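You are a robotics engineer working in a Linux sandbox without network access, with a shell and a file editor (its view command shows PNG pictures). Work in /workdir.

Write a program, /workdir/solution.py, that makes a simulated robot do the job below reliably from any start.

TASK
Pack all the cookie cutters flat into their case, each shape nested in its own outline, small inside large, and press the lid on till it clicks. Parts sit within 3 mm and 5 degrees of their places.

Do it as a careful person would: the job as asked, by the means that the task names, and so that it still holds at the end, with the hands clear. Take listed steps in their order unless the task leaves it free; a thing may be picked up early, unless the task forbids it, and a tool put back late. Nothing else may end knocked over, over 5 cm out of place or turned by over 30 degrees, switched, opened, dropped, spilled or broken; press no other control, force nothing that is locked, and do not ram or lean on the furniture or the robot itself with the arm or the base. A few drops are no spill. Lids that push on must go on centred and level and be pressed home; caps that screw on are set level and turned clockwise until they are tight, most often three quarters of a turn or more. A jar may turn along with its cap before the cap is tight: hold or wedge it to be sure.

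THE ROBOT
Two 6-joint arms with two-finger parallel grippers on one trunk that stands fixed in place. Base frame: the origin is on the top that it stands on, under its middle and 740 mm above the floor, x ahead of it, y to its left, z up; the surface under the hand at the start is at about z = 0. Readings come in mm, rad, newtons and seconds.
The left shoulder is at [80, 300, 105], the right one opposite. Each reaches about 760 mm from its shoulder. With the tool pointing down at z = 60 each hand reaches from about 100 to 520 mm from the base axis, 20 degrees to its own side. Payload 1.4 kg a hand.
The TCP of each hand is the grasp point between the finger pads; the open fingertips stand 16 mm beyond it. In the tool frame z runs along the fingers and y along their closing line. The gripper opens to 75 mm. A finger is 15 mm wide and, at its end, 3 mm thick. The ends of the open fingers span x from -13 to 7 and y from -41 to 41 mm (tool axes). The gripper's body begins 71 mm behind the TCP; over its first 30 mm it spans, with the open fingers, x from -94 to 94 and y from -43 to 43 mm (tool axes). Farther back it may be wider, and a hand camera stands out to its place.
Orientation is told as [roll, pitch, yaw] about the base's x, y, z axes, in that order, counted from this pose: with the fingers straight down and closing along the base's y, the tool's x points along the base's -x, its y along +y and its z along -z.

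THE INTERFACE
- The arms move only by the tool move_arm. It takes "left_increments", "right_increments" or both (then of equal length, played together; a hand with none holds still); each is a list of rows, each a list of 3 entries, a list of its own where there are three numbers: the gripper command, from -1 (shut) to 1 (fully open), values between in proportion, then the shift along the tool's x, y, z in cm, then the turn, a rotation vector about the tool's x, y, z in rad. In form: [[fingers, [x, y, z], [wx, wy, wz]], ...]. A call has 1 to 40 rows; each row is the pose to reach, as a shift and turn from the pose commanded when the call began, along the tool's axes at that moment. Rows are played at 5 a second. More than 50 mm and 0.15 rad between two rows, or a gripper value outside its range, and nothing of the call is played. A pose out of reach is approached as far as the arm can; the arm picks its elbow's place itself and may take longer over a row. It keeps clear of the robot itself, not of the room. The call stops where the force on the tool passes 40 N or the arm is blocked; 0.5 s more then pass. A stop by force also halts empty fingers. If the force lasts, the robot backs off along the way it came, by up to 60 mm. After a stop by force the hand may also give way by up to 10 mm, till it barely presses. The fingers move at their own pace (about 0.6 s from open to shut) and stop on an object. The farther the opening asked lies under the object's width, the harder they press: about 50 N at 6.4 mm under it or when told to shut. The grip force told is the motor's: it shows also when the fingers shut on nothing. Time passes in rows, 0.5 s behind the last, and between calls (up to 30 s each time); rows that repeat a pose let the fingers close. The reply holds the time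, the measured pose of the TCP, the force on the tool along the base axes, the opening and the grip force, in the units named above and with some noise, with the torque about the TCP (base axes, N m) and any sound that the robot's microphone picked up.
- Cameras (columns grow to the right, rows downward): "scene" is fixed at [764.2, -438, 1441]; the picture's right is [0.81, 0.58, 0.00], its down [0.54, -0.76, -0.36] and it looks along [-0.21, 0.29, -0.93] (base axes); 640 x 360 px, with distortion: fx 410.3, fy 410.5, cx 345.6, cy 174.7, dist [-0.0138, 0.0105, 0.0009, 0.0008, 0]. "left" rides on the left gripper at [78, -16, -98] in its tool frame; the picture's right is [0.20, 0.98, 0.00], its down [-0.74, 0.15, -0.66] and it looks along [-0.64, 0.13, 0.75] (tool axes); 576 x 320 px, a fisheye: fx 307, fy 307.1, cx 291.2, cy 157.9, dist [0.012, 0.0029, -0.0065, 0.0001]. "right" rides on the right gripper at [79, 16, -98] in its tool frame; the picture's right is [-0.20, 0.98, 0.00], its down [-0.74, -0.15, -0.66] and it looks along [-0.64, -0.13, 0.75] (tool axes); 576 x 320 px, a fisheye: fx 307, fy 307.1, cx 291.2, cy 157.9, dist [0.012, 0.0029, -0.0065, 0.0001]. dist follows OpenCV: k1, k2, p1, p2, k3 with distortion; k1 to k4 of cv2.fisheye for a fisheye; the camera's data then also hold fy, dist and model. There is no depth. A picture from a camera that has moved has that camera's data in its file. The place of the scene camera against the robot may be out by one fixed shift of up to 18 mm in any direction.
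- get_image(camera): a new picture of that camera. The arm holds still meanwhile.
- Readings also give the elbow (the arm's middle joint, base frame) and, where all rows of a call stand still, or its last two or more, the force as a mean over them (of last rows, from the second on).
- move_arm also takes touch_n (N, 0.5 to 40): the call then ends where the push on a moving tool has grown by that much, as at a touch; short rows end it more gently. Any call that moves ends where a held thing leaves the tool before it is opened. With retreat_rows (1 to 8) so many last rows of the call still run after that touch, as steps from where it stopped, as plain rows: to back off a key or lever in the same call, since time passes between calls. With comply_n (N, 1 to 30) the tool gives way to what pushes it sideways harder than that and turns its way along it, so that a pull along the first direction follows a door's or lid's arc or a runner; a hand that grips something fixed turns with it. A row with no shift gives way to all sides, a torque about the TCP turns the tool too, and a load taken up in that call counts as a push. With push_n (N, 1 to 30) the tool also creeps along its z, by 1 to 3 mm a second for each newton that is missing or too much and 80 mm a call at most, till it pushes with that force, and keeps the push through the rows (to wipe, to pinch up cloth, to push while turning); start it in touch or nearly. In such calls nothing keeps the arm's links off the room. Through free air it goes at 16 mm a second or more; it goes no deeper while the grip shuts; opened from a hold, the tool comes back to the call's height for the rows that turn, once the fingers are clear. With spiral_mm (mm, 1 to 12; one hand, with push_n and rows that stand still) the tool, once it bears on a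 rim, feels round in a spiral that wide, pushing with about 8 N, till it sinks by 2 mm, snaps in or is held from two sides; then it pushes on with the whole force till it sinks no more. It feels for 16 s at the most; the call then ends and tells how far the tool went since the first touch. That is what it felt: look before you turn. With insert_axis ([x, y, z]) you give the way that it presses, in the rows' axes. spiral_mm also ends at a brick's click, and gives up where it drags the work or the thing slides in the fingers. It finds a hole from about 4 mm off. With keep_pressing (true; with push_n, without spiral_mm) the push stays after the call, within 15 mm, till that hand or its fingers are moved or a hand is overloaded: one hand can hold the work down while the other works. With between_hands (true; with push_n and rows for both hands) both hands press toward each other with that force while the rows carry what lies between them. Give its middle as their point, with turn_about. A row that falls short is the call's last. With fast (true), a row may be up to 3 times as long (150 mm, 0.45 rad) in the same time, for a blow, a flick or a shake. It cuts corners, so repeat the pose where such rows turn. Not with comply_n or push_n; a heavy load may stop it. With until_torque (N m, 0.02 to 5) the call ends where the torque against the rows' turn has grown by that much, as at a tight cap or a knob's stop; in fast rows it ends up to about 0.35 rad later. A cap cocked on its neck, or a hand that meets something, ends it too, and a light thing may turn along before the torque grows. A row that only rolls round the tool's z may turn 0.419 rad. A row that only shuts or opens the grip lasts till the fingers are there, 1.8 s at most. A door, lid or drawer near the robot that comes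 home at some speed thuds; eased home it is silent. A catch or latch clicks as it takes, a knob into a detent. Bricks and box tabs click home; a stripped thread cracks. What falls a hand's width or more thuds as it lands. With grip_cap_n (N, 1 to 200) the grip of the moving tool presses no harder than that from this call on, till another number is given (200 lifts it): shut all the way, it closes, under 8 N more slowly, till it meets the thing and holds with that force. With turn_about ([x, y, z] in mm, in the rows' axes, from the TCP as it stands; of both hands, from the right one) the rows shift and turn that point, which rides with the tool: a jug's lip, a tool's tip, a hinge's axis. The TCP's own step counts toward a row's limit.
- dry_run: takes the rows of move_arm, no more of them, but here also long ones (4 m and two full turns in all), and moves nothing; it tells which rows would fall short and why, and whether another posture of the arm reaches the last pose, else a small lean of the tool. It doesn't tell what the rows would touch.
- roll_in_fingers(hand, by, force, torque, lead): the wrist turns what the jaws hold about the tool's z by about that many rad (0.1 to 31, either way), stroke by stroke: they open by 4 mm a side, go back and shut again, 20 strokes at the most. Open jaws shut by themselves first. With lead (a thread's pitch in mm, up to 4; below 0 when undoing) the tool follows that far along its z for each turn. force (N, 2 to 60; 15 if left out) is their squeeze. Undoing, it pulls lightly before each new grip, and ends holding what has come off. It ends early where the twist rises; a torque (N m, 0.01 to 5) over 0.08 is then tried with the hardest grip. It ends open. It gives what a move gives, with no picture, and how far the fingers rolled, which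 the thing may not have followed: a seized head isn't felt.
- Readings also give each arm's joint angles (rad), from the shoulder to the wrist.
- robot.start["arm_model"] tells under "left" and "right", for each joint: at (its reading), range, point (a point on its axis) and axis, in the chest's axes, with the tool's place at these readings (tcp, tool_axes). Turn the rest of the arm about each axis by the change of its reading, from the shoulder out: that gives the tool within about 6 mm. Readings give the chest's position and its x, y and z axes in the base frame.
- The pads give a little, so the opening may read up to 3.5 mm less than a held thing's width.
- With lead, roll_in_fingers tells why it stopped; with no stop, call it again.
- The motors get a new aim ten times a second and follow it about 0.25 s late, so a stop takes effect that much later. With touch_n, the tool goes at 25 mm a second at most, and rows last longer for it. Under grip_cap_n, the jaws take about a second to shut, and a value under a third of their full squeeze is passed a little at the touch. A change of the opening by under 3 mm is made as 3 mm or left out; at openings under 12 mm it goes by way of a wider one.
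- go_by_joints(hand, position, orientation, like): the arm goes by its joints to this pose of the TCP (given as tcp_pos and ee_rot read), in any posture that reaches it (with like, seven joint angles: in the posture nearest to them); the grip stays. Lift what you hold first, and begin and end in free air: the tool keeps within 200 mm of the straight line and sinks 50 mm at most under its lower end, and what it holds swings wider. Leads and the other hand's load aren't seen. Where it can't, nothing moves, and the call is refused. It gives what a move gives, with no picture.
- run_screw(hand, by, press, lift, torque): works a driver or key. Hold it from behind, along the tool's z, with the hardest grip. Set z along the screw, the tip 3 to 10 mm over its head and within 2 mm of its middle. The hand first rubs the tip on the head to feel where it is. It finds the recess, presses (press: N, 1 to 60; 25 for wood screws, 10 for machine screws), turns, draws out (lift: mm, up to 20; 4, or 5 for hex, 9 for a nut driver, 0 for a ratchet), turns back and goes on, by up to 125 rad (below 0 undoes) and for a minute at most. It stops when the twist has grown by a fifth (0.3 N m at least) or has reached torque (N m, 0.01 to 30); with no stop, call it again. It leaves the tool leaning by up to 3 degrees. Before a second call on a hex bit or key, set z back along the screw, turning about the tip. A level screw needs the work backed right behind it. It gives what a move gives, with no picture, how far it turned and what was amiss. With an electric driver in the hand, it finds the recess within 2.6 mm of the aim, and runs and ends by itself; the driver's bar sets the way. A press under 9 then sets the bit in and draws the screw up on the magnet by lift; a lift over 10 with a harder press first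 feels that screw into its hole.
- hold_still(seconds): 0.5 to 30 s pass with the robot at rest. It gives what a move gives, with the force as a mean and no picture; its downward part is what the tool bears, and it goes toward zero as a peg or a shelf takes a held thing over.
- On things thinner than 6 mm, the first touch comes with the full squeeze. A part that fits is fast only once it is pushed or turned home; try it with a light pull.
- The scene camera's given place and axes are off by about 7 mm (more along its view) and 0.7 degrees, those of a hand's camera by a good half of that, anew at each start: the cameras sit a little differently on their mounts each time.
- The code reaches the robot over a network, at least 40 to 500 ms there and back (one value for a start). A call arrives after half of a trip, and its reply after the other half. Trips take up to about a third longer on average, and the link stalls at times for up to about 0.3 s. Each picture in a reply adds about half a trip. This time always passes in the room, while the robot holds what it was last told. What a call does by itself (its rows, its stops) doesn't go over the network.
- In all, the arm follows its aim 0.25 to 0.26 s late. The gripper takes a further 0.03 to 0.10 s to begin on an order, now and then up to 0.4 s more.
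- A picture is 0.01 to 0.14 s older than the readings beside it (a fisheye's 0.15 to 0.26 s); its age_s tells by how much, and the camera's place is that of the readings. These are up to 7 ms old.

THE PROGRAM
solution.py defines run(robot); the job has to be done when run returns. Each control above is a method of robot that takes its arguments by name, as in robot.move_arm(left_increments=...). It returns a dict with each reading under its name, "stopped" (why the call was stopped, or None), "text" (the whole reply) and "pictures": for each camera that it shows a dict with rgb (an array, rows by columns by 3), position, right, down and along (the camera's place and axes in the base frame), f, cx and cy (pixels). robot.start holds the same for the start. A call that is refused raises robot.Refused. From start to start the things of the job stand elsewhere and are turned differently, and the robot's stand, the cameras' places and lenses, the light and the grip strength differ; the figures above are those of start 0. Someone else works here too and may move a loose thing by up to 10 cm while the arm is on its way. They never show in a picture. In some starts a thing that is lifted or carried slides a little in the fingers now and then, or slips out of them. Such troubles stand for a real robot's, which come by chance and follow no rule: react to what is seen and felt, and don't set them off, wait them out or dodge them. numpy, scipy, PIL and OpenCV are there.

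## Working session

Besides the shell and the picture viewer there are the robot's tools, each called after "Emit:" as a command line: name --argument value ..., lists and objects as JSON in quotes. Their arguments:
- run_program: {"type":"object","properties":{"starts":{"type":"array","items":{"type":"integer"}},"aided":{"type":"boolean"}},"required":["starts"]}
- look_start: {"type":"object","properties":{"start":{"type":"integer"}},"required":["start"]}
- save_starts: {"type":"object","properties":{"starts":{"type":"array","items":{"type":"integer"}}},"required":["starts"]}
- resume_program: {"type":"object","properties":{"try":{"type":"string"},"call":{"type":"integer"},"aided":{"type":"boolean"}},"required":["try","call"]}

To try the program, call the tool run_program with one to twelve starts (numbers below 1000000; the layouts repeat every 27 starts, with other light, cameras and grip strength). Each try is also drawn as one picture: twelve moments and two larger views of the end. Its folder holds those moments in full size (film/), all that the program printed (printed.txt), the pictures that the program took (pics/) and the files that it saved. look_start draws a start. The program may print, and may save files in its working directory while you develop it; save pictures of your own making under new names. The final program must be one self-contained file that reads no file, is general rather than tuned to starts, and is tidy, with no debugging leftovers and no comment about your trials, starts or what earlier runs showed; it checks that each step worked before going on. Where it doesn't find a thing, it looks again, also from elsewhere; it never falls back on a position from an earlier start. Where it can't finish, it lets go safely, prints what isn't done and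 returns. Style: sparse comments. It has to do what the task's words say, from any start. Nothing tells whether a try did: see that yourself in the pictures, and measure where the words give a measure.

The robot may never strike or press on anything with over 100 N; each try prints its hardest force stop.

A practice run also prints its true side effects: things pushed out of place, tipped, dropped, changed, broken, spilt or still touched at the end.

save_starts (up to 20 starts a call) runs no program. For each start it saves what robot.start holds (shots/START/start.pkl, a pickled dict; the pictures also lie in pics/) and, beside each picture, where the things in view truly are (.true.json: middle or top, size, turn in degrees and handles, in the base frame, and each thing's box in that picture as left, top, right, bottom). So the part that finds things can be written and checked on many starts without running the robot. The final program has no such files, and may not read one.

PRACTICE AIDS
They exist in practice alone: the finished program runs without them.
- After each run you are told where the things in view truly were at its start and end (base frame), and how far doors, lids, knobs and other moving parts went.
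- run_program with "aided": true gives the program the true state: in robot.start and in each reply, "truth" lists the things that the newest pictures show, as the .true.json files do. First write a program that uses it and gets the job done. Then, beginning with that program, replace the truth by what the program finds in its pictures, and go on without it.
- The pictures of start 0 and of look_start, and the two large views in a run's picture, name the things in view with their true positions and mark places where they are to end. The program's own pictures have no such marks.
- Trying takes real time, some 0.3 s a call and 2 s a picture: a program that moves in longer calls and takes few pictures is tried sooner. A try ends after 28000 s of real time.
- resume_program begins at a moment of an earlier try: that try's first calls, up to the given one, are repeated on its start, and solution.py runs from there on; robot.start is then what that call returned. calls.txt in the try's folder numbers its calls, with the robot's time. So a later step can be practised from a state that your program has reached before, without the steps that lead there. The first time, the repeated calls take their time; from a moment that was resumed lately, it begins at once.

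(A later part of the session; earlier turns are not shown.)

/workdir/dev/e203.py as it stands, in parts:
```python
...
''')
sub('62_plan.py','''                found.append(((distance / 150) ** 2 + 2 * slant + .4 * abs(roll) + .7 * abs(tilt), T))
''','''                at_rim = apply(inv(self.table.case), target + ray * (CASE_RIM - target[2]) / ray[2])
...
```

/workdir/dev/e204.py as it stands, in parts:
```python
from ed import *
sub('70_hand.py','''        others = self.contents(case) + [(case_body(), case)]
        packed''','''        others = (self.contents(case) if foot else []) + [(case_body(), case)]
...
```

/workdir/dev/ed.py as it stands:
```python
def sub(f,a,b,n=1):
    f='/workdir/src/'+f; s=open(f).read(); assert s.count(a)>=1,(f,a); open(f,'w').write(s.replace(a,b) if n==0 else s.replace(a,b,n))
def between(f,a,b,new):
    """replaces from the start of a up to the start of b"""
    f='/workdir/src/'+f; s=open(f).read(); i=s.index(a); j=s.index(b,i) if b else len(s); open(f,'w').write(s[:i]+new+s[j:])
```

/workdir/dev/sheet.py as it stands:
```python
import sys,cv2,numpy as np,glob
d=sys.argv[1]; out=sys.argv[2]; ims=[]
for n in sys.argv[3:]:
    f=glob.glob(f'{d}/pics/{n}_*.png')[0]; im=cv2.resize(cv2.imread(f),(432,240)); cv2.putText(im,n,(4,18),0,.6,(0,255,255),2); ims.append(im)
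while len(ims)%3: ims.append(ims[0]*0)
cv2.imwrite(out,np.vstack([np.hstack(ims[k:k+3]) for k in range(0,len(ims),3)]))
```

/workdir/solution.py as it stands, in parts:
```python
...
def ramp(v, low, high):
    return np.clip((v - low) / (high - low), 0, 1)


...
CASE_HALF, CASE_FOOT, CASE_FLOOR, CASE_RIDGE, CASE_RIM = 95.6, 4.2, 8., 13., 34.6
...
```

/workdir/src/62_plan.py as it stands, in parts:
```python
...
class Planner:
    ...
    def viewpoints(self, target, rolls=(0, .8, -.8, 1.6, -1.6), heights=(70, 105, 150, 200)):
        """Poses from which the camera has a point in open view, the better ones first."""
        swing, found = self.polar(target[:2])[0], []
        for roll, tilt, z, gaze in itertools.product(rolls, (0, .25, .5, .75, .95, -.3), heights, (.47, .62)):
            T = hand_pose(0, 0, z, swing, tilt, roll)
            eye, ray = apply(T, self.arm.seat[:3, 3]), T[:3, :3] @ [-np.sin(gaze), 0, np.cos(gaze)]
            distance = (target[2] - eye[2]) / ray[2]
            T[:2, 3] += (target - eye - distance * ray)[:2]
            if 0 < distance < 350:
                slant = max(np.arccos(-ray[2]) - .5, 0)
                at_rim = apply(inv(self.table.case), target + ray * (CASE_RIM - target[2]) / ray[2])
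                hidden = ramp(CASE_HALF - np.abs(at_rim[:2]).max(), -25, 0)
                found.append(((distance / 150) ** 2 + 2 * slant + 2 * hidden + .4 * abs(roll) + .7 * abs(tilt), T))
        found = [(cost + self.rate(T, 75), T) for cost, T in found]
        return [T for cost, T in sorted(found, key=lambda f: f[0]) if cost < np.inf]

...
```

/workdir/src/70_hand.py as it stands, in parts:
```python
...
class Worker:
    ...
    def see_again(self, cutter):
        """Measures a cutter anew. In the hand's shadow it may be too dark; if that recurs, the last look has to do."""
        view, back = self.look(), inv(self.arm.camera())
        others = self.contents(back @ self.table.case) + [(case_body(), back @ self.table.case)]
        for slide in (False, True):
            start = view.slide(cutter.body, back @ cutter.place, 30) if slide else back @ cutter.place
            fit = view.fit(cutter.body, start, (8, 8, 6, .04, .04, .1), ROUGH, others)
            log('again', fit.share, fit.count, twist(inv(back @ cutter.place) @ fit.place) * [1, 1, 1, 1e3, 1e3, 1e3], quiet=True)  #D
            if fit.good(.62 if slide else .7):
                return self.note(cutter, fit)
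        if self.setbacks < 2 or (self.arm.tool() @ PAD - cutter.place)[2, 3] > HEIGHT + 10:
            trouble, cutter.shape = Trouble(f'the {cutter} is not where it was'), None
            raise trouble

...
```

Emit:
run_program --starts '[432,32,16,38]' --aided true

```text
start 432: the program ran to its end; ended at 522 s after 401 calls; force stops 0; side effects: cc round tiny is still touched; picture: runs/081_start432/film.png
truly, at the start (base frame, mm): large star cutter middle [208.0, 167.0, 11.0], turned 174.0 degrees; medium star cutter middle [325.0, -356.0, 11.0], turned -27.0 degrees; small star cutter middle [585.0, -144.0, 11.0], turned -52.0 degrees; large heart cutter middle [501.0, -429.0, 11.0], turned -73.0 degrees; medium heart cutter middle [331.0, -25.0, 11.0], turned 37.0 degrees; small heart cutter middle [649.0, -197.0, 11.0], turned -175.0 degrees; large round cutter middle [610.0, -498.0, 11.0], turned -43.0 degrees; medium round cutter middle [231.0, -176.0, 11.0], turned -63.0 degrees; small round cutter middle [622.0, -373.0, 11.0], turned -83.0 degrees; tiny round cutter middle [184.0, -65.0, 11.0], turned -57.0 degrees; large square cutter middle [708.0, -286.0, 11.0], turned -104.0 degrees; medium square cutter middle [106.0, -161.0, 11.0], turned -46.0 degrees; small square cutter middle [299.0, -119.0, 11.0], turned 46.0 degrees; cutter case lid middle [805.0, -118.0, 21.0], turned 120.0 degrees; cookie cutter case middle [438.0, -198.0, 18.0], turned -45.0 degrees
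truly, at the end (base frame, mm): large star cutter middle [361.0, -521.0, 11.0], turned -145.0 degrees; medium star cutter middle [325.0, -356.0, 11.0], turned -27.0 degrees; small star cutter middle [585.0, -144.0, 11.0], turned -52.0 degrees; large heart cutter middle [501.0, -429.0, 11.0], turned -73.0 degrees; medium heart cutter middle [286.0, -6.0, 11.0], turned 0.0 degrees; small heart cutter middle [649.0, -197.0, 11.0], turned -175.0 degrees; large round cutter middle [610.0, -498.0, 11.0], turned -43.0 degrees; medium round cutter middle [231.0, -176.0, 11.0], turned -63.0 degrees; small round cutter middle [622.0, -373.0, 11.0], turned -83.0 degrees; tiny round cutter middle [149.0, 61.0, 11.0], turned 113.0 degrees; large square cutter middle [708.0, -286.0, 11.0], turned -104.0 degrees; medium square cutter middle [106.0, -161.0, 11.0], turned -46.0 degrees; small square cutter middle [320.0, -94.0, 11.0], turned -60.0 degrees; cutter case lid middle [805.0, -118.0, 21.0], turned 120.0 degrees; cookie cutter case middle [439.0, -198.0, 18.0], turned -45.0 degrees
st0: [False 1 moved 5 gap -1 tilt 0.0] [True 1 moved 63 gap 34 tilt 0.0] he1: [False 1 moved 2 gap 4 tilt 0.0] [False 1 moved 0 gap 1 tilt 0.0] st0: [False 1 moved 2 gap -0 tilt 0.0] [False 1 moved 1 gap 2 tilt 0.0] sq2: [True 1 moved 61 gap 24 tilt 0.0] [False 1 moved 1 gap 2 tilt 0.0] ro3: [False 1 moved 6 gap 8 tilt 0.0] [False 1 moved 0 gap 2 tilt 0.0]
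calls 401 real 671

start 32: the program ran to its end; ended at 545 s after 401 calls; force stops 0; side effects: cc round small is still touched; picture: runs/081_start32/film.png
truly, at the start (base frame, mm): large star cutter middle [104.0, 96.0, 11.0], turned -38.0 degrees; medium star cutter middle [197.0, 108.0, 11.0], turned -48.0 degrees; small star cutter middle [428.0, 202.0, 11.0], turned -29.0 degrees; large heart cutter middle [293.0, -328.0, 11.0], turned 124.0 degrees; medium heart cutter middle [220.0, 12.0, 11.0], turned 4.0 degrees; small heart cutter middle [535.0, -23.0, 11.0], turned -62.0 degrees; large round cutter middle [380.0, -513.0, 11.0], turned 33.0 degrees; medium round cutter middle [214.0, -285.0, 11.0], turned -39.0 degrees; small round cutter middle [544.0, -289.0, 11.0], turned -28.0 degrees; tiny round cutter middle [146.0, -239.0, 11.0], turned -107.0 degrees; large square cutter middle [598.0, -428.0, 11.0], turned -106.0 degrees; medium square cutter middle [60.0, -142.0, 11.0], turned 44.0 degrees; small square cutter middle [457.0, 77.0, 11.0], turned 118.0 degrees; cutter case lid middle [721.0, -90.0, 21.0], turned 75.0 degrees; cookie cutter case middle [368.0, -127.0, 18.0], turned -45.0 degrees
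truly, at the end (base frame, mm): large star cutter middle [436.0, -334.0, 11.0], turned -142.0 degrees; medium star cutter middle [197.0, 108.0, 11.0], turned -48.0 degrees; small star cutter middle [428.0, 202.0, 11.0], turned -29.0 degrees; large heart cutter middle [293.0, -328.0, 11.0], turned 124.0 degrees; medium heart cutter middle [237.0, -7.0, 11.0], turned 2.0 degrees; small heart cutter middle [535.0, -23.0, 11.0], turned -62.0 degrees; large round cutter middle [380.0, -513.0, 11.0], turned 33.0 degrees; medium round cutter middle [214.0, -285.0, 11.0], turned -39.0 degrees; small round cutter middle [486.0, -182.0, 53.0], turned -173.0 degrees; tiny round cutter middle [289.0, 84.0, 11.0], turned 42.0 degrees; large square cutter middle [598.0, -428.0, 11.0], turned -106.0 degrees; medium square cutter middle [60.0, -142.0, 11.0], turned 44.0 degrees; small square cutter middle [457.0, 77.0, 11.0], turned 118.0 degrees; cutter case lid middle [721.0, -90.0, 21.0], turned 75.0 degrees; cookie cutter case middle [368.0, -127.0, 18.0], turned -45.0 degrees
st0: [False 1 moved 8 gap 2 tilt 0.0] - st0: [False 1 moved 1 gap 2 tilt 0.0] [True 1 moved 63 gap 27 tilt 0.0] ro3: [True 1 moved 67 gap 26 tilt 0.0] [False 1 moved 2 gap 3 tilt 0.0] ro2: [False 1 moved 0 gap 0 tilt 0.0] [False 1 moved 2 gap 3 tilt 0.0] he1: [False 1 moved 0 gap 2 tilt 0.0] [False 1 moved 3 gap -2 tilt 0.0] ro2:
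calls 401 real 724

start 16: the program ran to its end; ended at 568 s after 401 calls; force stops 0; side effects: none; picture: runs/081_start16/film.png
truly, at the start (base frame, mm): large star cutter middle [361.0, -55.0, 11.0], turned 118.0 degrees; medium star cutter middle [258.0, -135.0, 11.0], turned 152.0 degrees; small star cutter middle [363.0, -340.0, 11.0], turned 90.0 degrees; large heart cutter middle [661.0, -414.0, 11.0], turned -77.0 degrees; medium heart cutter middle [436.0, 43.0, 11.0], turned 54.0 degrees; small heart cutter middle [550.0, -427.0, 11.0], turned -89.0 degrees; large round cutter middle [548.0, -644.0, 11.0], turned 132.0 degrees; medium round cutter middle [273.0, -280.0, 11.0], turned 132.0 degrees; small round cutter middle [444.0, -564.0, 11.0], turned -172.0 degrees; tiny round cutter middle [472.0, 118.0, 11.0], turned 47.0 degrees; large square cutter middle [415.0, -391.0, 11.0], turned -64.0 degrees; medium square cutter middle [114.0, -65.0, 11.0], turned -83.0 degrees; small square cutter middle [221.0, 85.0, 11.0], turned -24.0 degrees; cutter case lid middle [761.0, -124.0, 21.0], turned -64.0 degrees; cookie cutter case middle [438.0, -198.0, 18.0], turned -45.0 degrees
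truly, at the end (base frame, mm): large star cutter middle [277.0, -139.0, 11.0], turned 129.0 degrees; medium star cutter middle [361.0, -506.0, 11.0], turned 72.0 degrees; small star cutter middle [530.0, -335.0, 11.0], turned 138.0 degrees; large heart cutter middle [661.0, -414.0, 11.0], turned -77.0 degrees; medium heart cutter middle [436.0, 43.0, 11.0], turned 54.0 degrees; small heart cutter middle [550.0, -427.0, 11.0], turned -89.0 degrees; large round cutter middle [548.0, -644.0, 11.0], turned 132.0 degrees; medium round cutter middle [273.0, -280.0, 11.0], turned 132.0 degrees; small round cutter middle [444.0, -564.0, 11.0], turned -172.0 degrees; tiny round cutter middle [472.0, 118.0, 11.0], turned 47.0 degrees; large square cutter middle [440.0, -443.0, 11.0], turned 90.0 degrees; medium square cutter middle [114.0, -65.0, 11.0], turned -83.0 degrees; small square cutter middle [253.0, 23.0, 11.0], turned 1.0 degrees; cutter case lid middle [761.0, -124.0, 21.0], turned -64.0 degrees; cookie cutter case middle [438.0, -198.0, 18.0], turned -45.0 degrees
st1: [False 1 moved 0 gap 4 tilt 0.0] [False 1 moved 1 gap 0 tilt 0.0] sq0: [False 1 moved 0 gap 1 tilt 0.0] [False 1 moved 1 gap 3 tilt 0.0] st2: [False 1 moved 6 gap 0 tilt 0.0] [True 1 moved 60 gap 25 tilt 0.0] sq2: [False 1 moved 4 gap -2 tilt 0.0] [False 1 moved 1 gap 1 tilt 0.0] st0: [True 1 moved 55 gap 27 tilt 0.0]
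calls 401 real 706

start 38: the program ran to its end; ended at 742 s after 401 calls; force stops 0; side effects: cc heart medium is still touched; picture: runs/081_start38/film.png
truly, at the start (base frame, mm): large star cutter middle [286.0, -135.0, 11.0], turned 78.0 degrees; medium star cutter middle [464.0, -5.0, 11.0], turned 52.0 degrees; small star cutter middle [333.0, -317.0, 11.0], turned -15.0 degrees; large heart cutter middle [438.0, -568.0, 11.0], turned 149.0 degrees; medium heart cutter middle [305.0, -10.0, 11.0], turned 41.0 degrees; small heart cutter middle [535.0, -356.0, 11.0], turned -33.0 degrees; large round cutter middle [375.0, -432.0, 11.0], turned -51.0 degrees; medium round cutter middle [183.0, 113.0, 11.0], turned -87.0 degrees; small round cutter middle [602.0, -572.0, 11.0], turned 81.0 degrees; tiny round cutter middle [142.0, -172.0, 11.0], turned 82.0 degrees; large square cutter middle [762.0, -436.0, 11.0], turned 13.0 degrees; medium square cutter middle [171.0, -239.0, 11.0], turned -49.0 degrees; small square cutter middle [198.0, -73.0, 11.0], turned -29.0 degrees; cutter case lid middle [781.0, -172.0, 21.0], turned -168.0 degrees; cookie cutter case middle [438.0, -198.0, 18.0], turned -45.0 degrees
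truly, at the end (base frame, mm): large star cutter middle [208.0, -81.0, 11.0], turned 162.0 degrees; medium star cutter middle [464.0, -5.0, 11.0], turned 52.0 degrees; small star cutter middle [333.0, -317.0, 11.0], turned -15.0 degrees; large heart cutter middle [438.0, -568.0, 11.0], turned 149.0 degrees; medium heart cutter middle [536.0, -291.0, 63.0], turned -61.0 degrees; small heart cutter middle [535.0, -356.0, 11.0], turned -33.0 degrees; medium round cutter middle [183.0, 113.0, 11.0], turned -87.0 degrees; small round cutter middle [602.0, -572.0, 11.0], turned 81.0 degrees; tiny round cutter middle [462.0, -381.0, 11.0], turned 17.0 degrees; large square cutter middle [762.0, -436.0, 11.0], turned 13.0 degrees; medium square cutter middle [171.0, -239.0, 11.0], turned -49.0 degrees; small square cutter middle [232.0, 34.0, 11.0], turned 0.0 degrees; cutter case lid middle [781.0, -172.0, 21.0], turned -168.0 degrees; cookie cutter case middle [438.0, -198.0, 18.0], turned -45.0 degrees
sq2: [False 1 moved 4 gap 5 tilt 0.0] [False 1 moved 2 gap 3 tilt 0.0] he1: [False 1 moved 1 gap 3 tilt 0.0] [False 1 moved 1 gap 2 tilt 0.0] st0: [True 1 moved 61 gap 12 tilt 0.0] [True 1 moved 60 gap 8 tilt 0.0] ro3: [False 1 moved 1 gap 1 tilt 0.0] [False 1 moved 0 gap 1 tilt 0.0] he1: [True 1 moved 50 gap 9 tilt 0.0] [False 1 moved 4 gap 8 tilt 0.0]
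calls 401 real 858
```

```bash
cd /workdir; cat > dev/e205.py <<'E'
from ed import *
sub('62_plan.py','''                hidden = ramp(CASE_HALF - np.abs(at_rim[:2]).max(), -25, 0)
                found.append(((distance / 150) ** 2 + 2 * slant + 2 * hidden + .4''','''                walled = ramp(CASE_HALF - np.abs(at_rim[:2]).max(), -25, 0)
                found.append(((distance / 150) ** 2 + 2 * slant + 2 * walled + .4''')
sub('70_hand.py','''        """Measures a cutter anew. In the hand's shadow it may be too dark; if that recurs, the last look has to do."""
''','''        """Measures a cutter anew. If it stays too dark under the lowered hand, the look from above has to do."""
''')
E
(cd dev; python3 e205.py); python3 dev/strip.py; cp solution.py dev/final_082.py; cp -r src src_bak_082; diff dev/final_076.py solution.py
```

```text
2594 lines; >120: 0 longest 120
1388c1388,1390
<                 found.append(((distance / 150) ** 2 + 2 * slant + .4 * abs(roll) + .7 * abs(tilt), T))
---
>                 at_rim = apply(inv(self.table.case), target + ray * (CASE_RIM - target[2]) / ray[2])
>                 walled = ramp(CASE_HALF - np.abs(at_rim[:2]).max(), -25, 0)
>                 found.append(((distance / 150) ** 2 + 2 * slant + 2 * walled + .4 * abs(roll) + .7 * abs(tilt), T))
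1423c1425
<                 cost = self.rate(place @ T, opening, skip) + thick / 2 - (place @ T)[2, 3] / 10
---
>                 cost = self.rate_in_view(place @ T, opening, skip) + thick / 2 - (place @ T)[2, 3] / 10
1732c1734
<         others = self.contents(case) + [(case_body(), case)] if foot else []
---
>         others = (self.contents(case) if foot else []) + [(case_body(), case)]
1785a1788
>         """Measures a cutter anew. If it stays too dark under the lowered hand, the look from above has to do."""
1793,1794c1796,1798
<         trouble, cutter.shape = Trouble(f'the {cutter} is not where it was'), None
<         raise trouble
---
>         if self.setbacks < 2 or (self.arm.tool() @ PAD - cutter.place)[2, 3] > HEIGHT + 10:
>             trouble, cutter.shape = Trouble(f'the {cutter} is not where it was'), None
>             raise trouble
2325a2330,2333
>         xy = cutter.place[:2, 3]
>         by_wall = self.table.covers(xy, cutter.radius + 20) and not self.table.covers(xy)
>         if by_wall and self.setbacks > 5 and self.shove(cutter):
>             return
2335c2343
<         if self.setbacks and not self.table.covers(cutter.place[:2, 3]) and self.shove(cutter):
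---
>         if self.setbacks and not self.table.covers(xy) and self.shove(cutter):
```

Emit:
run_program --starts '[459,460,462,464,465,467,469,473,475,478,480,483]'

```text
start 459: the program ran to its end; ended at 1194 s after 729 calls; force stops 0; side effects: none; picture: runs/082_start459/film.png
truly, at the start (base frame, mm): large star cutter middle [208.0, 167.0, 11.0], turned 174.0 degrees; medium star cutter middle [325.0, -356.0, 11.0], turned -27.0 degrees; small star cutter middle [585.0, -144.0, 11.0], turned -52.0 degrees; large heart cutter middle [501.0, -429.0, 11.0], turned -73.0 degrees; medium heart cutter middle [331.0, -25.0, 11.0], turned 37.0 degrees; small heart cutter middle [649.0, -197.0, 11.0], turned -175.0 degrees; large round cutter middle [610.0, -498.0, 11.0], turned -43.0 degrees; medium round cutter middle [231.0, -176.0, 11.0], turned -63.0 degrees; small round cutter middle [622.0, -373.0, 11.0], turned -83.0 degrees; tiny round cutter middle [184.0, -65.0, 11.0], turned -57.0 degrees; large square cutter middle [708.0, -286.0, 11.0], turned -104.0 degrees; medium square cutter middle [106.0, -161.0, 11.0], turned -46.0 degrees; small square cutter middle [299.0, -119.0, 11.0], turned 46.0 degrees; cutter case lid middle [805.0, -118.0, 21.0], turned 120.0 degrees; cookie cutter case middle [438.0, -198.0, 18.0], turned -45.0 degrees
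truly, at the end (base frame, mm): small star cutter middle [440.0, -135.0, 19.0], turned -117.0 degrees; medium heart cutter middle [503.0, -198.0, 19.0], turned -46.0 degrees; small heart cutter middle [503.0, -197.0, 19.0], turned -45.0 degrees; large square cutter middle [439.0, -263.0, 19.0], turned 135.0 degrees; cutter case lid middle [438.0, -198.0, 48.0], turned 135.0 degrees; cookie cutter case middle [438.0, -198.0, 18.0], turned -45.0 degrees
The cutters are packed and the lid has clicked shut.

start 460: the program ran to its end; ended at 1392 s after 966 calls; force stops 0; side effects: none; picture: runs/082_start460/film.png
truly, at the start (base frame, mm): large star cutter middle [333.0, 143.0, 11.0], turned -175.0 degrees; medium star cutter middle [150.0, -246.0, 11.0], turned 8.0 degrees; small star cutter middle [125.0, -415.0, 11.0], turned -58.0 degrees; large heart cutter middle [268.0, -680.0, 11.0], turned 15.0 degrees; medium heart cutter middle [624.0, -148.0, 11.0], turned -97.0 degrees; small heart cutter middle [341.0, -460.0, 11.0], turned -67.0 degrees; large round cutter middle [188.0, -510.0, 11.0], turned -88.0 degrees; medium round cutter middle [461.0, -118.0, 11.0], turned -171.0 degrees; small round cutter middle [283.0, -583.0, 11.0], turned 151.0 degrees; tiny round cutter middle [118.0, -170.0, 11.0], turned 55.0 degrees; large square cutter middle [404.0, -645.0, 11.0], turned 8.0 degrees; medium square cutter middle [271.0, -39.0, 11.0], turned 57.0 degrees; small square cutter middle [399.0, 60.0, 11.0], turned 58.0 degrees; cutter case lid middle [590.0, -389.0, 21.0], turned 24.0 degrees; cookie cutter case middle [320.0, -300.0, 18.0], turned -90.0 degrees
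truly, at the end (base frame, mm): large star cutter middle [362.0, -254.0, 19.0], turned 54.0 degrees; medium heart cutter middle [368.0, -346.0, 19.0], turned -89.0 degrees; medium round cutter middle [276.0, -255.0, 19.0], turned 114.0 degrees; small square cutter middle [276.0, -345.0, 19.0], turned -89.0 degrees; cutter case lid middle [320.0, -300.0, 48.0], turned 0.0 degrees
Trying again: the small heart cutter is not on its seat.
Trying again: the fingers did not get down beside the large star cutter.
The cutters are packed and the lid has clicked shut.

start 462: the program ran to its end; ended at 3770 s after 2673 calls; force stops 0; side effects: none; picture: runs/082_start462/film.png
truly, at the start (base frame, mm): large star cutter middle [362.0, 130.0, 11.0], turned 155.0 degrees; medium star cutter middle [127.0, -39.0, 11.0], turned -95.0 degrees; small star cutter middle [327.0, -364.0, 11.0], turned 94.0 degrees; large heart cutter middle [425.0, -616.0, 11.0], turned -151.0 degrees; medium heart cutter middle [245.0, -151.0, 11.0], turned -132.0 degrees; small heart cutter middle [498.0, -462.0, 11.0], turned -113.0 degrees; large round cutter middle [788.0, -521.0, 11.0], turned 0.0 degrees; medium round cutter middle [206.0, -248.0, 11.0], turned -38.0 degrees; small round cutter middle [753.0, -373.0, 11.0], turned -32.0 degrees; tiny round cutter middle [228.0, -63.0, 11.0], turned -61.0 degrees; large square cutter middle [278.0, -294.0, 11.0], turned 119.0 degrees; medium square cutter middle [425.0, 10.0, 11.0], turned -146.0 degrees; small square cutter middle [485.0, -52.0, 11.0], turned -9.0 degrees; cutter case lid middle [807.0, -121.0, 21.0], turned 89.0 degrees; cookie cutter case middle [438.0, -198.0, 18.0], turned -45.0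 degrees
truly, at the end (base frame, mm): large star cutter middle [436.0, -135.0, 19.0], turned 100.0 degrees; small round cutter middle [376.0, -198.0, 19.0], turned -61.0 degrees; medium square cutter middle [439.0, -261.0, 19.0], turned -135.0 degrees; small square cutter middle [439.0, -261.0, 19.0], turned -135.0 degrees; cutter case lid middle [438.0, -198.0, 48.0], turned 45.0 degrees; cookie cutter case middle [438.0, -198.0, 18.0], turned -45.0 degrees
Trying again: the large round cutter could not be lined up.
Trying again: the medium round cutter does not show in its pocket.
Trying again: the medium round cutter does not show in its pocket.
Trying again: a medium cutter was not found.
Trying again: the fingers missed the medium round cutter.
Trying again: the fingers missed the medium round cutter.
Trying again: the fingers missed the medium round cutter.
Trying again: the medium round cutter is not where it was.
Trying again: a medium cutter was not found.
Trying again: a medium cutter was not found.
Trying again: the fingers missed the medium round cutter.
Trying again: the fingers missed the medium round cutter.
Trying again: a medium cutter was not found.
Trying again: a medium cutter was not found.
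Trying again: a medium cutter was not found.
Trying again: a medium cutter was not found.
Trying again: a medium cutter was not found.
Trying again: a medium cutter was not found.
Trying again: the medium round cutter is not where it was.
The cutters are packed and the lid has clicked shut.

start 464: the program ran to its end; ended at 827 s after 720 calls; force stops 0; side effects: none; picture: runs/082_start464/film.png
truly, at the start (base frame, mm): large star cutter middle [104.0, 96.0, 11.0], turned -38.0 degrees; medium star cutter middle [197.0, 108.0, 11.0], turned -48.0 degrees; small star cutter middle [428.0, 202.0, 11.0], turned -29.0 degrees; large heart cutter middle [293.0, -328.0, 11.0], turned 124.0 degrees; medium heart cutter middle [220.0, 12.0, 11.0], turned 4.0 degrees; small heart cutter middle [535.0, -23.0, 11.0], turned -62.0 degrees; large round cutter middle [380.0, -513.0, 11.0], turned 33.0 degrees; medium round cutter middle [214.0, -285.0, 11.0], turned -39.0 degrees; small round cutter middle [544.0, -289.0, 11.0], turned -28.0 degrees; tiny round cutter middle [146.0, -239.0, 11.0], turned -107.0 degrees; large square cutter middle [598.0, -428.0, 11.0], turned -106.0 degrees; medium square cutter middle [60.0, -142.0, 11.0], turned 44.0 degrees; small square cutter middle [457.0, 77.0, 11.0], turned 118.0 degrees; cutter case lid middle [721.0, -90.0, 21.0], turned 75.0 degrees; cookie cutter case middle [368.0, -127.0, 18.0], turned -45.0 degrees
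truly, at the end (base frame, mm): small star cutter middle [370.0, -62.0, 19.0], turned -44.0 degrees; small heart cutter middle [434.0, -126.0, 19.0], turned -45.0 degrees; small square cutter middle [368.0, -191.0, 19.0], turned 45.0 degrees; cutter case lid middle [368.0, -127.0, 48.0], turned 45.0 degrees; cookie cutter case middle [368.0, -127.0, 18.0], turned -45.0 degrees
The cutters are packed and the lid has clicked shut.

start 465: the program ran to its end; ended at 1878 s after 1307 calls; force stops 0; side effects: none; picture: runs/082_start465/film.png
truly, at the start (base frame, mm): large star cutter middle [73.0, -132.0, 11.0], turned 39.0 degrees; medium star cutter middle [333.0, -105.0, 11.0], turned -92.0 degrees; small star cutter middle [485.0, 115.0, 11.0], turned -56.0 degrees; large heart cutter middle [614.0, -233.0, 11.0], turned -57.0 degrees; medium heart cutter middle [257.0, 14.0, 11.0], turned 72.0 degrees; small heart cutter middle [517.0, -244.0, 11.0], turned 140.0 degrees; large round cutter middle [803.0, -160.0, 11.0], turned 114.0 degrees; medium round cutter middle [422.0, -275.0, 11.0], turned 130.0 degrees; small round cutter middle [741.0, -325.0, 11.0], turned 137.0 degrees; tiny round cutter middle [257.0, -59.0, 11.0], turned -163.0 degrees; large square cutter middle [489.0, 215.0, 11.0], turned 108.0 degrees; medium square cutter middle [334.0, -383.0, 11.0], turned -94.0 degrees; small square cutter middle [255.0, 188.0, 11.0], turned 112.0 degrees; cutter case lid middle [793.0, 60.0, 21.0], turned 30.0 degrees; cookie cutter case middle [500.0, -80.0, 18.0], turned 0.0 degrees
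truly, at the end (base frame, mm): large heart cutter middle [546.0, -32.0, 19.0], turned 0.0 degrees; large round cutter middle [457.0, -123.0, 19.0], turned -169.0 degrees; medium round cutter middle [458.0, -123.0, 19.0], turned -106.0 degrees; tiny round cutter middle [459.0, -123.0, 19.0], turned -116.0 degrees; cutter case lid middle [503.0, -78.0, 48.0], turned 1.0 degrees; cookie cutter case middle [503.0, -78.0, 18.0], turned 1.0 degrees
Trying again: the small star cutter is not where it was.
Trying again: the small star cutter is not where it was.
Trying again: the fingers did not get down beside the small star cutter.
Trying again: the fingers did not get down beside the large square cutter.
Trying again: the large square cutter sits too badly in the fingers.
Trying again: the lid did not click.
The cutters are packed and the lid has clicked shut.

start 467: the program ran to its end; ended at 880 s after 710 calls; force stops 0; side effects: none; picture: runs/082_start467/film.png
truly, at the start (base frame, mm): large star cutter middle [347.0, -1.0, 11.0], turned 52.0 degrees; medium star cutter middle [262.0, -32.0, 11.0], turned 135.0 degrees; small star cutter middle [286.0, 76.0, 11.0], turned -178.0 degrees; large heart cutter middle [297.0, -387.0, 11.0], turned 46.0 degrees; medium heart cutter middle [174.0, 128.0, 11.0], turned 104.0 degrees; small heart cutter middle [453.0, -341.0, 11.0], turned -124.0 degrees; large round cutter middle [628.0, -424.0, 11.0], turned 51.0 degrees; medium round cutter middle [182.0, -357.0, 11.0], turned 153.0 degrees; small round cutter middle [755.0, -249.0, 11.0], turned 61.0 degrees; tiny round cutter middle [175.0, -92.0, 11.0], turned 44.0 degrees; large square cutter middle [551.0, -383.0, 11.0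], turned -62.0 degrees; medium square cutter middle [150.0, -161.0, 11.0], turned 102.0 degrees; small square cutter middle [228.0, 38.0, 11.0], turned -168.0 degrees; cutter case lid middle [681.0, -60.0, 21.0], turned -38.0 degrees; cookie cutter case middle [368.0, -198.0, 18.0], turned -45.0 degrees
truly, at the end (base frame, mm): large star cutter middle [370.0, -132.0, 19.0], turned -45.0 degrees; small star cutter middle [368.0, -136.0, 19.0], turned 171.0 degrees; small round cutter middle [305.0, -198.0, 19.0], turned 21.0 degrees; cutter case lid middle [368.0, -198.0, 48.0], turned 45.0 degrees
The cutters are packed and the lid has clicked shut.

start 469: the program ran to its end; ended at 2047 s after 1232 calls; force stops 0; side effects: none; picture: runs/082_start469/film.png
truly, at the start (base frame, mm): large star cutter middle [237.0, 108.0, 11.0], turned -69.0 degrees; medium star cutter middle [253.0, -218.0, 11.0], turned -123.0 degrees; small star cutter middle [430.0, 23.0, 11.0], turned -77.0 degrees; large heart cutter middle [543.0, -349.0, 11.0], turned -152.0 degrees; medium heart cutter middle [513.0, -69.0, 11.0], turned 150.0 degrees; small heart cutter middle [566.0, 0.0, 11.0], turned 61.0 degrees; large round cutter middle [734.0, -546.0, 11.0], turned 82.0 degrees; medium round cutter middle [299.0, -389.0, 11.0], turned 68.0 degrees; small round cutter middle [435.0, -495.0, 11.0], turned 180.0 degrees; tiny round cutter middle [302.0, -92.0, 11.0], turned 95.0 degrees; large square cutter middle [363.0, -335.0, 11.0], turned 63.0 degrees; medium square cutter middle [143.0, -267.0, 11.0], turned 49.0 degrees; small square cutter middle [373.0, -12.0, 11.0], turned -151.0 degrees; cutter case lid middle [791.0, -276.0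, 21.0], turned 71.0 degrees; cookie cutter case middle [438.0, -198.0, 18.0], turned -45.0 degrees
truly, at the end (base frame, mm): large star cutter middle [441.0, -136.0, 19.0], turned -117.0 degrees; medium star cutter middle [436.0, -135.0, 19.0], turned 99.0 degrees; small star cutter middle [439.0, -132.0, 19.0], turned 26.0 degrees; large heart cutter middle [501.0, -198.0, 19.0], turned -45.0 degrees; medium heart cutter middle [503.0, -198.0, 19.0], turned -45.0 degrees; small heart cutter middle [504.0, -197.0, 19.0], turned -45.0 degrees; large round cutter middle [374.0, -198.0, 19.0], turned 35.0 degrees; medium round cutter middle [375.0, -198.0, 19.0], turned 40.0 degrees; small round cutter middle [375.0, -198.0, 19.0], turned 134.0 degrees; tiny round cutter middle [375.0, -198.0, 19.0], turned 54.0 degrees; large square cutter middle [439.0, -262.0, 19.0], turned -45.0 degrees; medium square cutter middle [438.0, -262.0, 19.0], turned 135.0 degrees; small square cutter middle [438.0, -262.0, 19.0], turned -136.0 degrees; cutter case lid middle [833.0, -282.0, 21.0], turned 80.0 degrees; cookie cutter case middle [438.0, -198.0, 18.0], turned -45.0 degrees
Trying again: the small star cutter is not where it was.
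Trying again: the arm was stopped.
Trying again: the arm was stopped.
Trying again: the small star cutter is not on its seat.
Trying again: the fingers missed the lid.
Trying again: the fingers missed the lid.
Trying again: the fingers missed the lid.
Trying again: the fingers missed the lid.
Trying again: the fingers did not get down beside the lid.
Trying again: the fingers missed the lid.
Trying again: the fingers missed the lid.
Trying again: the fingers missed the lid.
Trying again: the fingers missed the lid.
Trying again: the fingers missed the lid.
Trying again: the fingers missed the lid.
Not done, as the fingers missed the lid. Not packed: none. The lid is not on.

start 473: the program ran to its end; ended at 988 s after 811 calls; force stops 0; side effects: none; picture: runs/082_start473/film.png
truly, at the start (base frame, mm): large star cutter middle [23.0, -130.0, 11.0], turned 24.0 degrees; medium star cutter middle [253.0, 25.0, 11.0], turned -2.0 degrees; small star cutter middle [125.0, -120.0, 11.0], turned 118.0 degrees; large heart cutter middle [422.0, -499.0, 11.0], turned -161.0 degrees; medium heart cutter middle [424.0, 93.0, 11.0], turned -132.0 degrees; small heart cutter middle [426.0, -311.0, 11.0], turned 41.0 degrees; large round cutter middle [261.0, -302.0, 11.0], turned -58.0 degrees; medium round cutter middle [219.0, -223.0, 11.0], turned -126.0 degrees; small round cutter middle [609.0, 64.0, 11.0], turned 50.0 degrees; tiny round cutter middle [168.0, -21.0, 11.0], turned 29.0 degrees; large square cutter middle [485.0, -20.0, 11.0], turned -44.0 degrees; medium square cutter middle [159.0, 207.0, 11.0], turned -133.0 degrees; small square cutter middle [105.0, 73.0, 11.0], turned -147.0 degrees; cutter case lid middle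 [685.0, -235.0, 21.0], turned -131.0 degrees; cookie cutter case middle [368.0, -127.0, 18.0], turned -45.0 degrees
truly, at the end (base frame, mm): medium star cutter middle [369.0, -62.0, 19.0], turned -45.0 degrees; medium heart cutter middle [432.0, -126.0, 19.0], turned -45.0 degrees; small round cutter middle [304.0, -127.0, 19.0], turned 29.0 degrees; large square cutter middle [368.0, -192.0, 19.0], turned -135.0 degrees; cutter case lid middle [368.0, -127.0, 48.0], turned 135.0 degrees; cookie cutter case middle [368.0, -127.0, 18.0], turned -45.0 degrees
Trying again: the tiny round cutter is not where it was.
The cutters are packed and the lid has clicked shut.

start 475: the program ran to its end; ended at 1086 s after 798 calls; force stops 0; side effects: none; picture: runs/082_start475/film.png
truly, at the start (base frame, mm): large star cutter middle [361.0, -55.0, 11.0], turned 118.0 degrees; medium star cutter middle [258.0, -135.0, 11.0], turned 152.0 degrees; small star cutter middle [363.0, -340.0, 11.0], turned 90.0 degrees; large heart cutter middle [661.0, -414.0, 11.0], turned -77.0 degrees; medium heart cutter middle [436.0, 43.0, 11.0], turned 54.0 degrees; small heart cutter middle [550.0, -427.0, 11.0], turned -89.0 degrees; large round cutter middle [548.0, -644.0, 11.0], turned 132.0 degrees; medium round cutter middle [273.0, -280.0, 11.0], turned 132.0 degrees; small round cutter middle [444.0, -564.0, 11.0], turned -172.0 degrees; tiny round cutter middle [472.0, 118.0, 11.0], turned 47.0 degrees; large square cutter middle [415.0, -391.0, 11.0], turned -64.0 degrees; medium square cutter middle [114.0, -65.0, 11.0], turned -83.0 degrees; small square cutter middle [221.0, 85.0, 11.0], turned -24.0 degrees; cutter case lid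 middle [761.0, -124.0, 21.0], turned -64.0 degrees; cookie cutter case middle [438.0, -198.0, 18.0], turned -45.0 degrees
truly, at the end (base frame, mm): large star cutter middle [442.0, -131.0, 19.0], turned -45.0 degrees; medium heart cutter middle [503.0, -198.0, 19.0], turned -45.0 degrees; tiny round cutter middle [376.0, -197.0, 19.0], turned -5.0 degrees; cutter case lid middle [438.0, -198.0, 48.0], turned -135.0 degrees; cookie cutter case middle [438.0, -198.0, 18.0], turned -45.0 degrees
Trying again: the medium square cutter is not where it was.
The cutters are packed and the lid has clicked shut.

start 478: the program ran to its end; ended at 810 s after 724 calls; force stops 0; side effects: none; picture: runs/082_start478/film.png
truly, at the start (base frame, mm): large star cutter middle [340.0, 56.0, 11.0], turned 60.0 degrees; medium star cutter middle [474.0, 26.0, 11.0], turned -96.0 degrees; small star cutter middle [210.0, -12.0, 11.0], turned 170.0 degrees; large heart cutter middle [277.0, -318.0, 11.0], turned -135.0 degrees; medium heart cutter middle [194.0, 195.0, 11.0], turned -22.0 degrees; small heart cutter middle [377.0, -399.0, 11.0], turned -112.0 degrees; large round cutter middle [527.0, -457.0, 11.0], turned -2.0 degrees; medium round cutter middle [70.0, -103.0, 11.0], turned 85.0 degrees; small round cutter middle [441.0, -291.0, 11.0], turned 57.0 degrees; tiny round cutter middle [89.0, 97.0, 11.0], turned 27.0 degrees; large square cutter middle [512.0, -340.0, 11.0], turned 36.0 degrees; medium square cutter middle [135.0, -161.0, 11.0], turned 70.0 degrees; small square cutter middle [552.0, -23.0, 11.0], turned -9.0 degrees; cutter case lid middle [706.0, -102.0, 21.0], turned -140.0 degrees; cookie cutter case middle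 [368.0, -127.0, 18.0], turned -45.0 degrees
truly, at the end (base frame, mm): large star cutter middle [365.0, -65.0, 19.0], turned 99.0 degrees; medium star cutter middle [370.0, -65.0, 19.0], turned -116.0 degrees; small square cutter middle [367.0, -191.0, 19.0], turned -135.0 degrees; cutter case lid middle [368.0, -127.0, 48.0], turned -135.0 degrees; cookie cutter case middle [368.0, -127.0, 18.0], turned -45.0 degrees
The cutters are packed and the lid has clicked shut.

start 480: the program ran to its end; ended at 1103 s after 807 calls; force stops 0; side effects: none; picture: runs/082_start480/film.png
truly, at the start (base frame, mm): large star cutter middle [298.0, 212.0, 11.0], turned -75.0 degrees; medium star cutter middle [420.0, 6.0, 11.0], turned -90.0 degrees; small star cutter middle [473.0, -436.0, 11.0], turned 91.0 degrees; large heart cutter middle [423.0, -524.0, 11.0], turned -107.0 degrees; medium heart cutter middle [318.0, 23.0, 11.0], turned -150.0 degrees; small heart cutter middle [778.0, -365.0, 11.0], turned 75.0 degrees; large round cutter middle [708.0, -479.0, 11.0], turned -151.0 degrees; medium round cutter middle [272.0, -316.0, 11.0], turned 56.0 degrees; small round cutter middle [792.0, -263.0, 11.0], turned -28.0 degrees; tiny round cutter middle [60.0, -114.0, 11.0], turned 62.0 degrees; large square cutter middle [625.0, -396.0, 11.0], turned -24.0 degrees; medium square cutter middle [209.0, 106.0, 11.0], turned 25.0 degrees; small square cutter middle [281.0, -89.0, 11.0], turned -92.0 degrees; cutter case lid middle [700.0, -99.0, 21.0], turned -119.0 degrees; cookie cutter case middle [438.0, -198.0, 18.0], turned -45.0 degrees
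truly, at the end (base frame, mm): large star cutter middle [440.0, -132.0, 19.0], turned -45.0 degrees; medium star cutter middle [442.0, -135.0, 19.0], turned -117.0 degrees; medium heart cutter middle [503.0, -197.0, 19.0], turned -45.0 degrees; small heart cutter middle [503.0, -197.0, 19.0], turned -45.0 degrees; small round cutter middle [377.0, -198.0, 19.0], turned -66.0 degrees; cutter case lid middle [438.0, -198.0, 48.0], turned -135.0 degrees; cookie cutter case middle [438.0, -198.0, 18.0], turned -45.0 degrees
Trying again: the arm was stopped.
The large star cutter has slipped out of the fingers.
Trying again: the fingers did not get down beside the large star cutter.
The cutters are packed and the lid has clicked shut.

start 483: the program ran to its end; ended at 997 s after 914 calls; force stops 0; side effects: none; picture: runs/082_start483/film.png
truly, at the start (base frame, mm): large star cutter middle [621.0, -307.0, 11.0], turned -180.0 degrees; medium star cutter middle [135.0, -499.0, 11.0], turned 20.0 degrees; small star cutter middle [235.0, -124.0, 11.0], turned 144.0 degrees; large heart cutter middle [426.0, -193.0, 11.0], turned -104.0 degrees; medium heart cutter middle [525.0, -469.0, 11.0], turned 101.0 degrees; small heart cutter middle [344.0, 29.0, 11.0], turned -8.0 degrees; large round cutter middle [152.0, -48.0, 11.0], turned -153.0 degrees; medium round cutter middle [449.0, -357.0, 11.0], turned -75.0 degrees; small round cutter middle [33.0, -461.0, 11.0], turned -99.0 degrees; tiny round cutter middle [443.0, -564.0, 11.0], turned -22.0 degrees; large square cutter middle [332.0, -78.0, 11.0], turned -125.0 degrees; medium square cutter middle [419.0, -650.0, 11.0], turned 94.0 degrees; small square cutter middle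 [428.0, -482.0, 11.0], turned -41.0 degrees; cutter case lid middle [-115.0, -159.0, 21.0], turned 165.0 degrees; cookie cutter case middle [269.0, -297.0, 18.0], turned 135.0 degrees
truly, at the end (base frame, mm): small heart cutter middle [205.0, -298.0, 19.0], turned 137.0 degrees; cutter case lid middle [269.0, -297.0, 48.0], turned 45.0 degrees
Trying again: the medium star cutter is not on its seat.
The cutters are packed and the lid has clicked shut.
```

```bash
cd /workdir; ls runs/082_start469/pics | grep png | tail -130 | sed 's/.png//;s/_right/r/;s/_scene/s/;s/_left/l/' | tr '\n' ' '; echo; tail -5 runs/082_start469/calls.txt
```

```text
443r 450r 454r 458r 463r 467r 470r 472r 475r 478r 479s 485s 496r 520r 522r 525r 530r 534s 538r 540r 543r 547r 553r 557r 562r 566r 568r 571r 574r 575s 579r 583r 585r 588r 592r 595r 600r 605r 607r 611r 614r 615s 619r 623r 625r 630r 634r 639r 644r 647r 652r 653r 658r 661r 664r 668r 672r 673s 678r 680r 684r 688r 695r 699r 703r 705r 706r 708r 712r 715r 719r 720s 724r 728r 730r 734r 738r 743r 747r 751r 753r 758r 761r 762s 766r 771r 776r 777s 782r 786r 788r 790r 792r 794r 796r 798r 805r 810r 815s 819r 821r 824r 829r 833r 837r 841r 846r 850r 853r 854s 858r 862r 866r 870r 874r 879r 881r 902r 906r 908r 922s 927r 932r 934r 956r 971r 976r 978r 994s 999r 
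1228 2030.8 s move_arm
1229 2036.3 s move_arm
1230 2041.8 s move_arm
1231 2044.5 s move_arm
1232 2046.6 s move_arm
```

View /workdir/runs/082_start469/film.png

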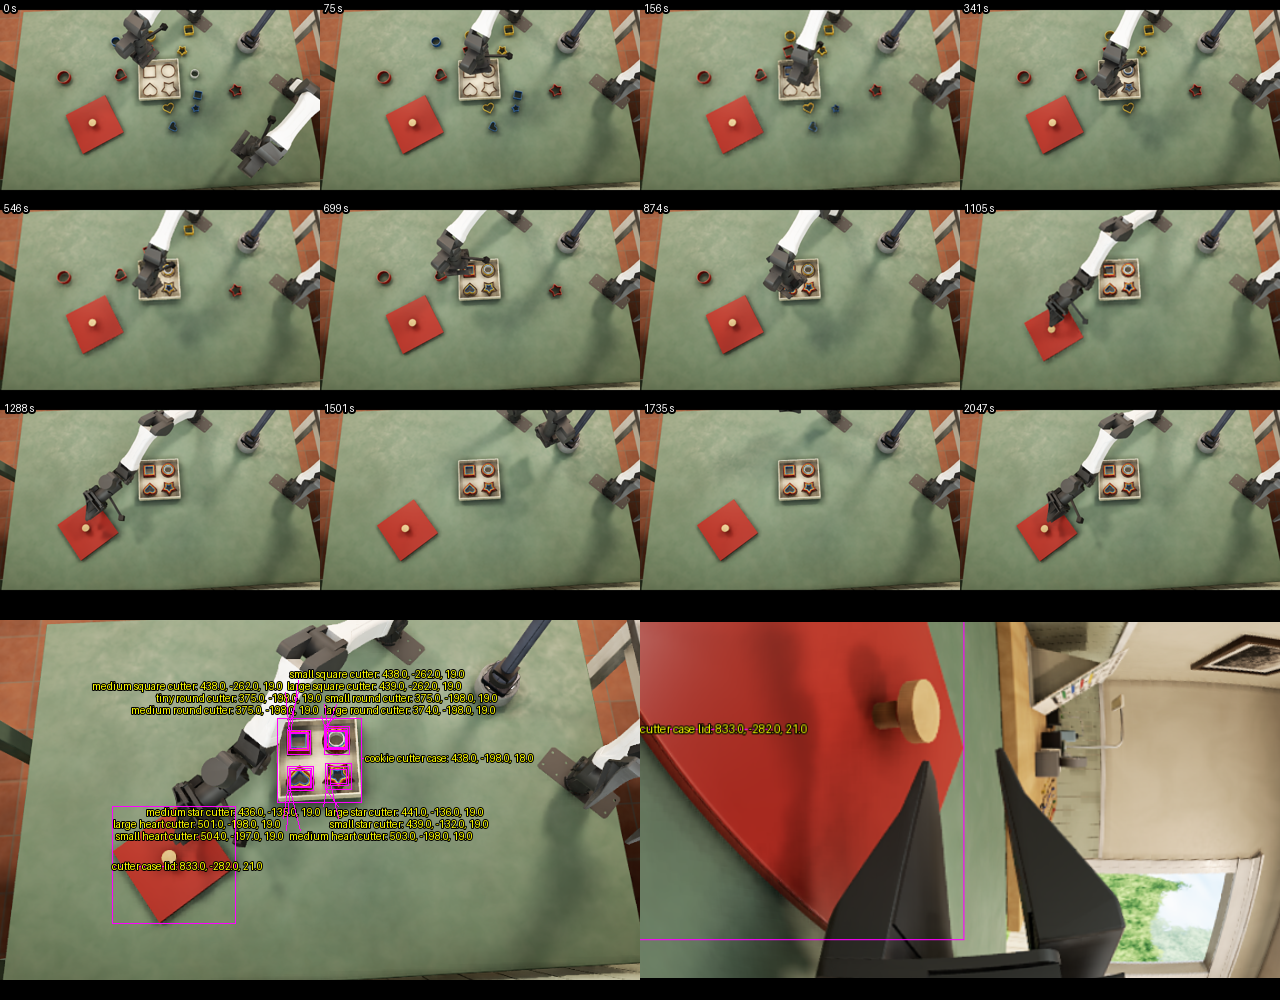

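```bash
cd /workdir; ls runs/082_start469/pics | grep png | sort -n | awk -F_ '$1>=850' | sed 's/.png//;s/_right/r/;s/_scene/s/;s/_left/l/' | tr '\n' ' '; python3 dev/sheet.py runs/082_start469 pics/s469.png 874 879 881 902 906 908 927 932 934 956 971 976 978 999 1004 1006 2>&1 | tail -1 || true; ls pics/s469.png
```

```text
850r 853r 854s 858r 862r 866r 870r 874r 879r 881r 902r 906r 908r 922s 927r 932r 934r 956r 971r 976r 978r 994s 999r 1004r 1006r 1027s 1031r 1035r 1037r 1055s 1059r 1063r 1065r 1081s 1085r 1090r 1092r 1109s 1113r 1118r 1120r 1139s 1143r 1147r 1149r 1168s 1172r 1177r 1179r 1197s 1201r 1205r 1207r 1226s 1230r 1235r 1237r 1257s 1261r 1266r 1268r pics/s469.png
```

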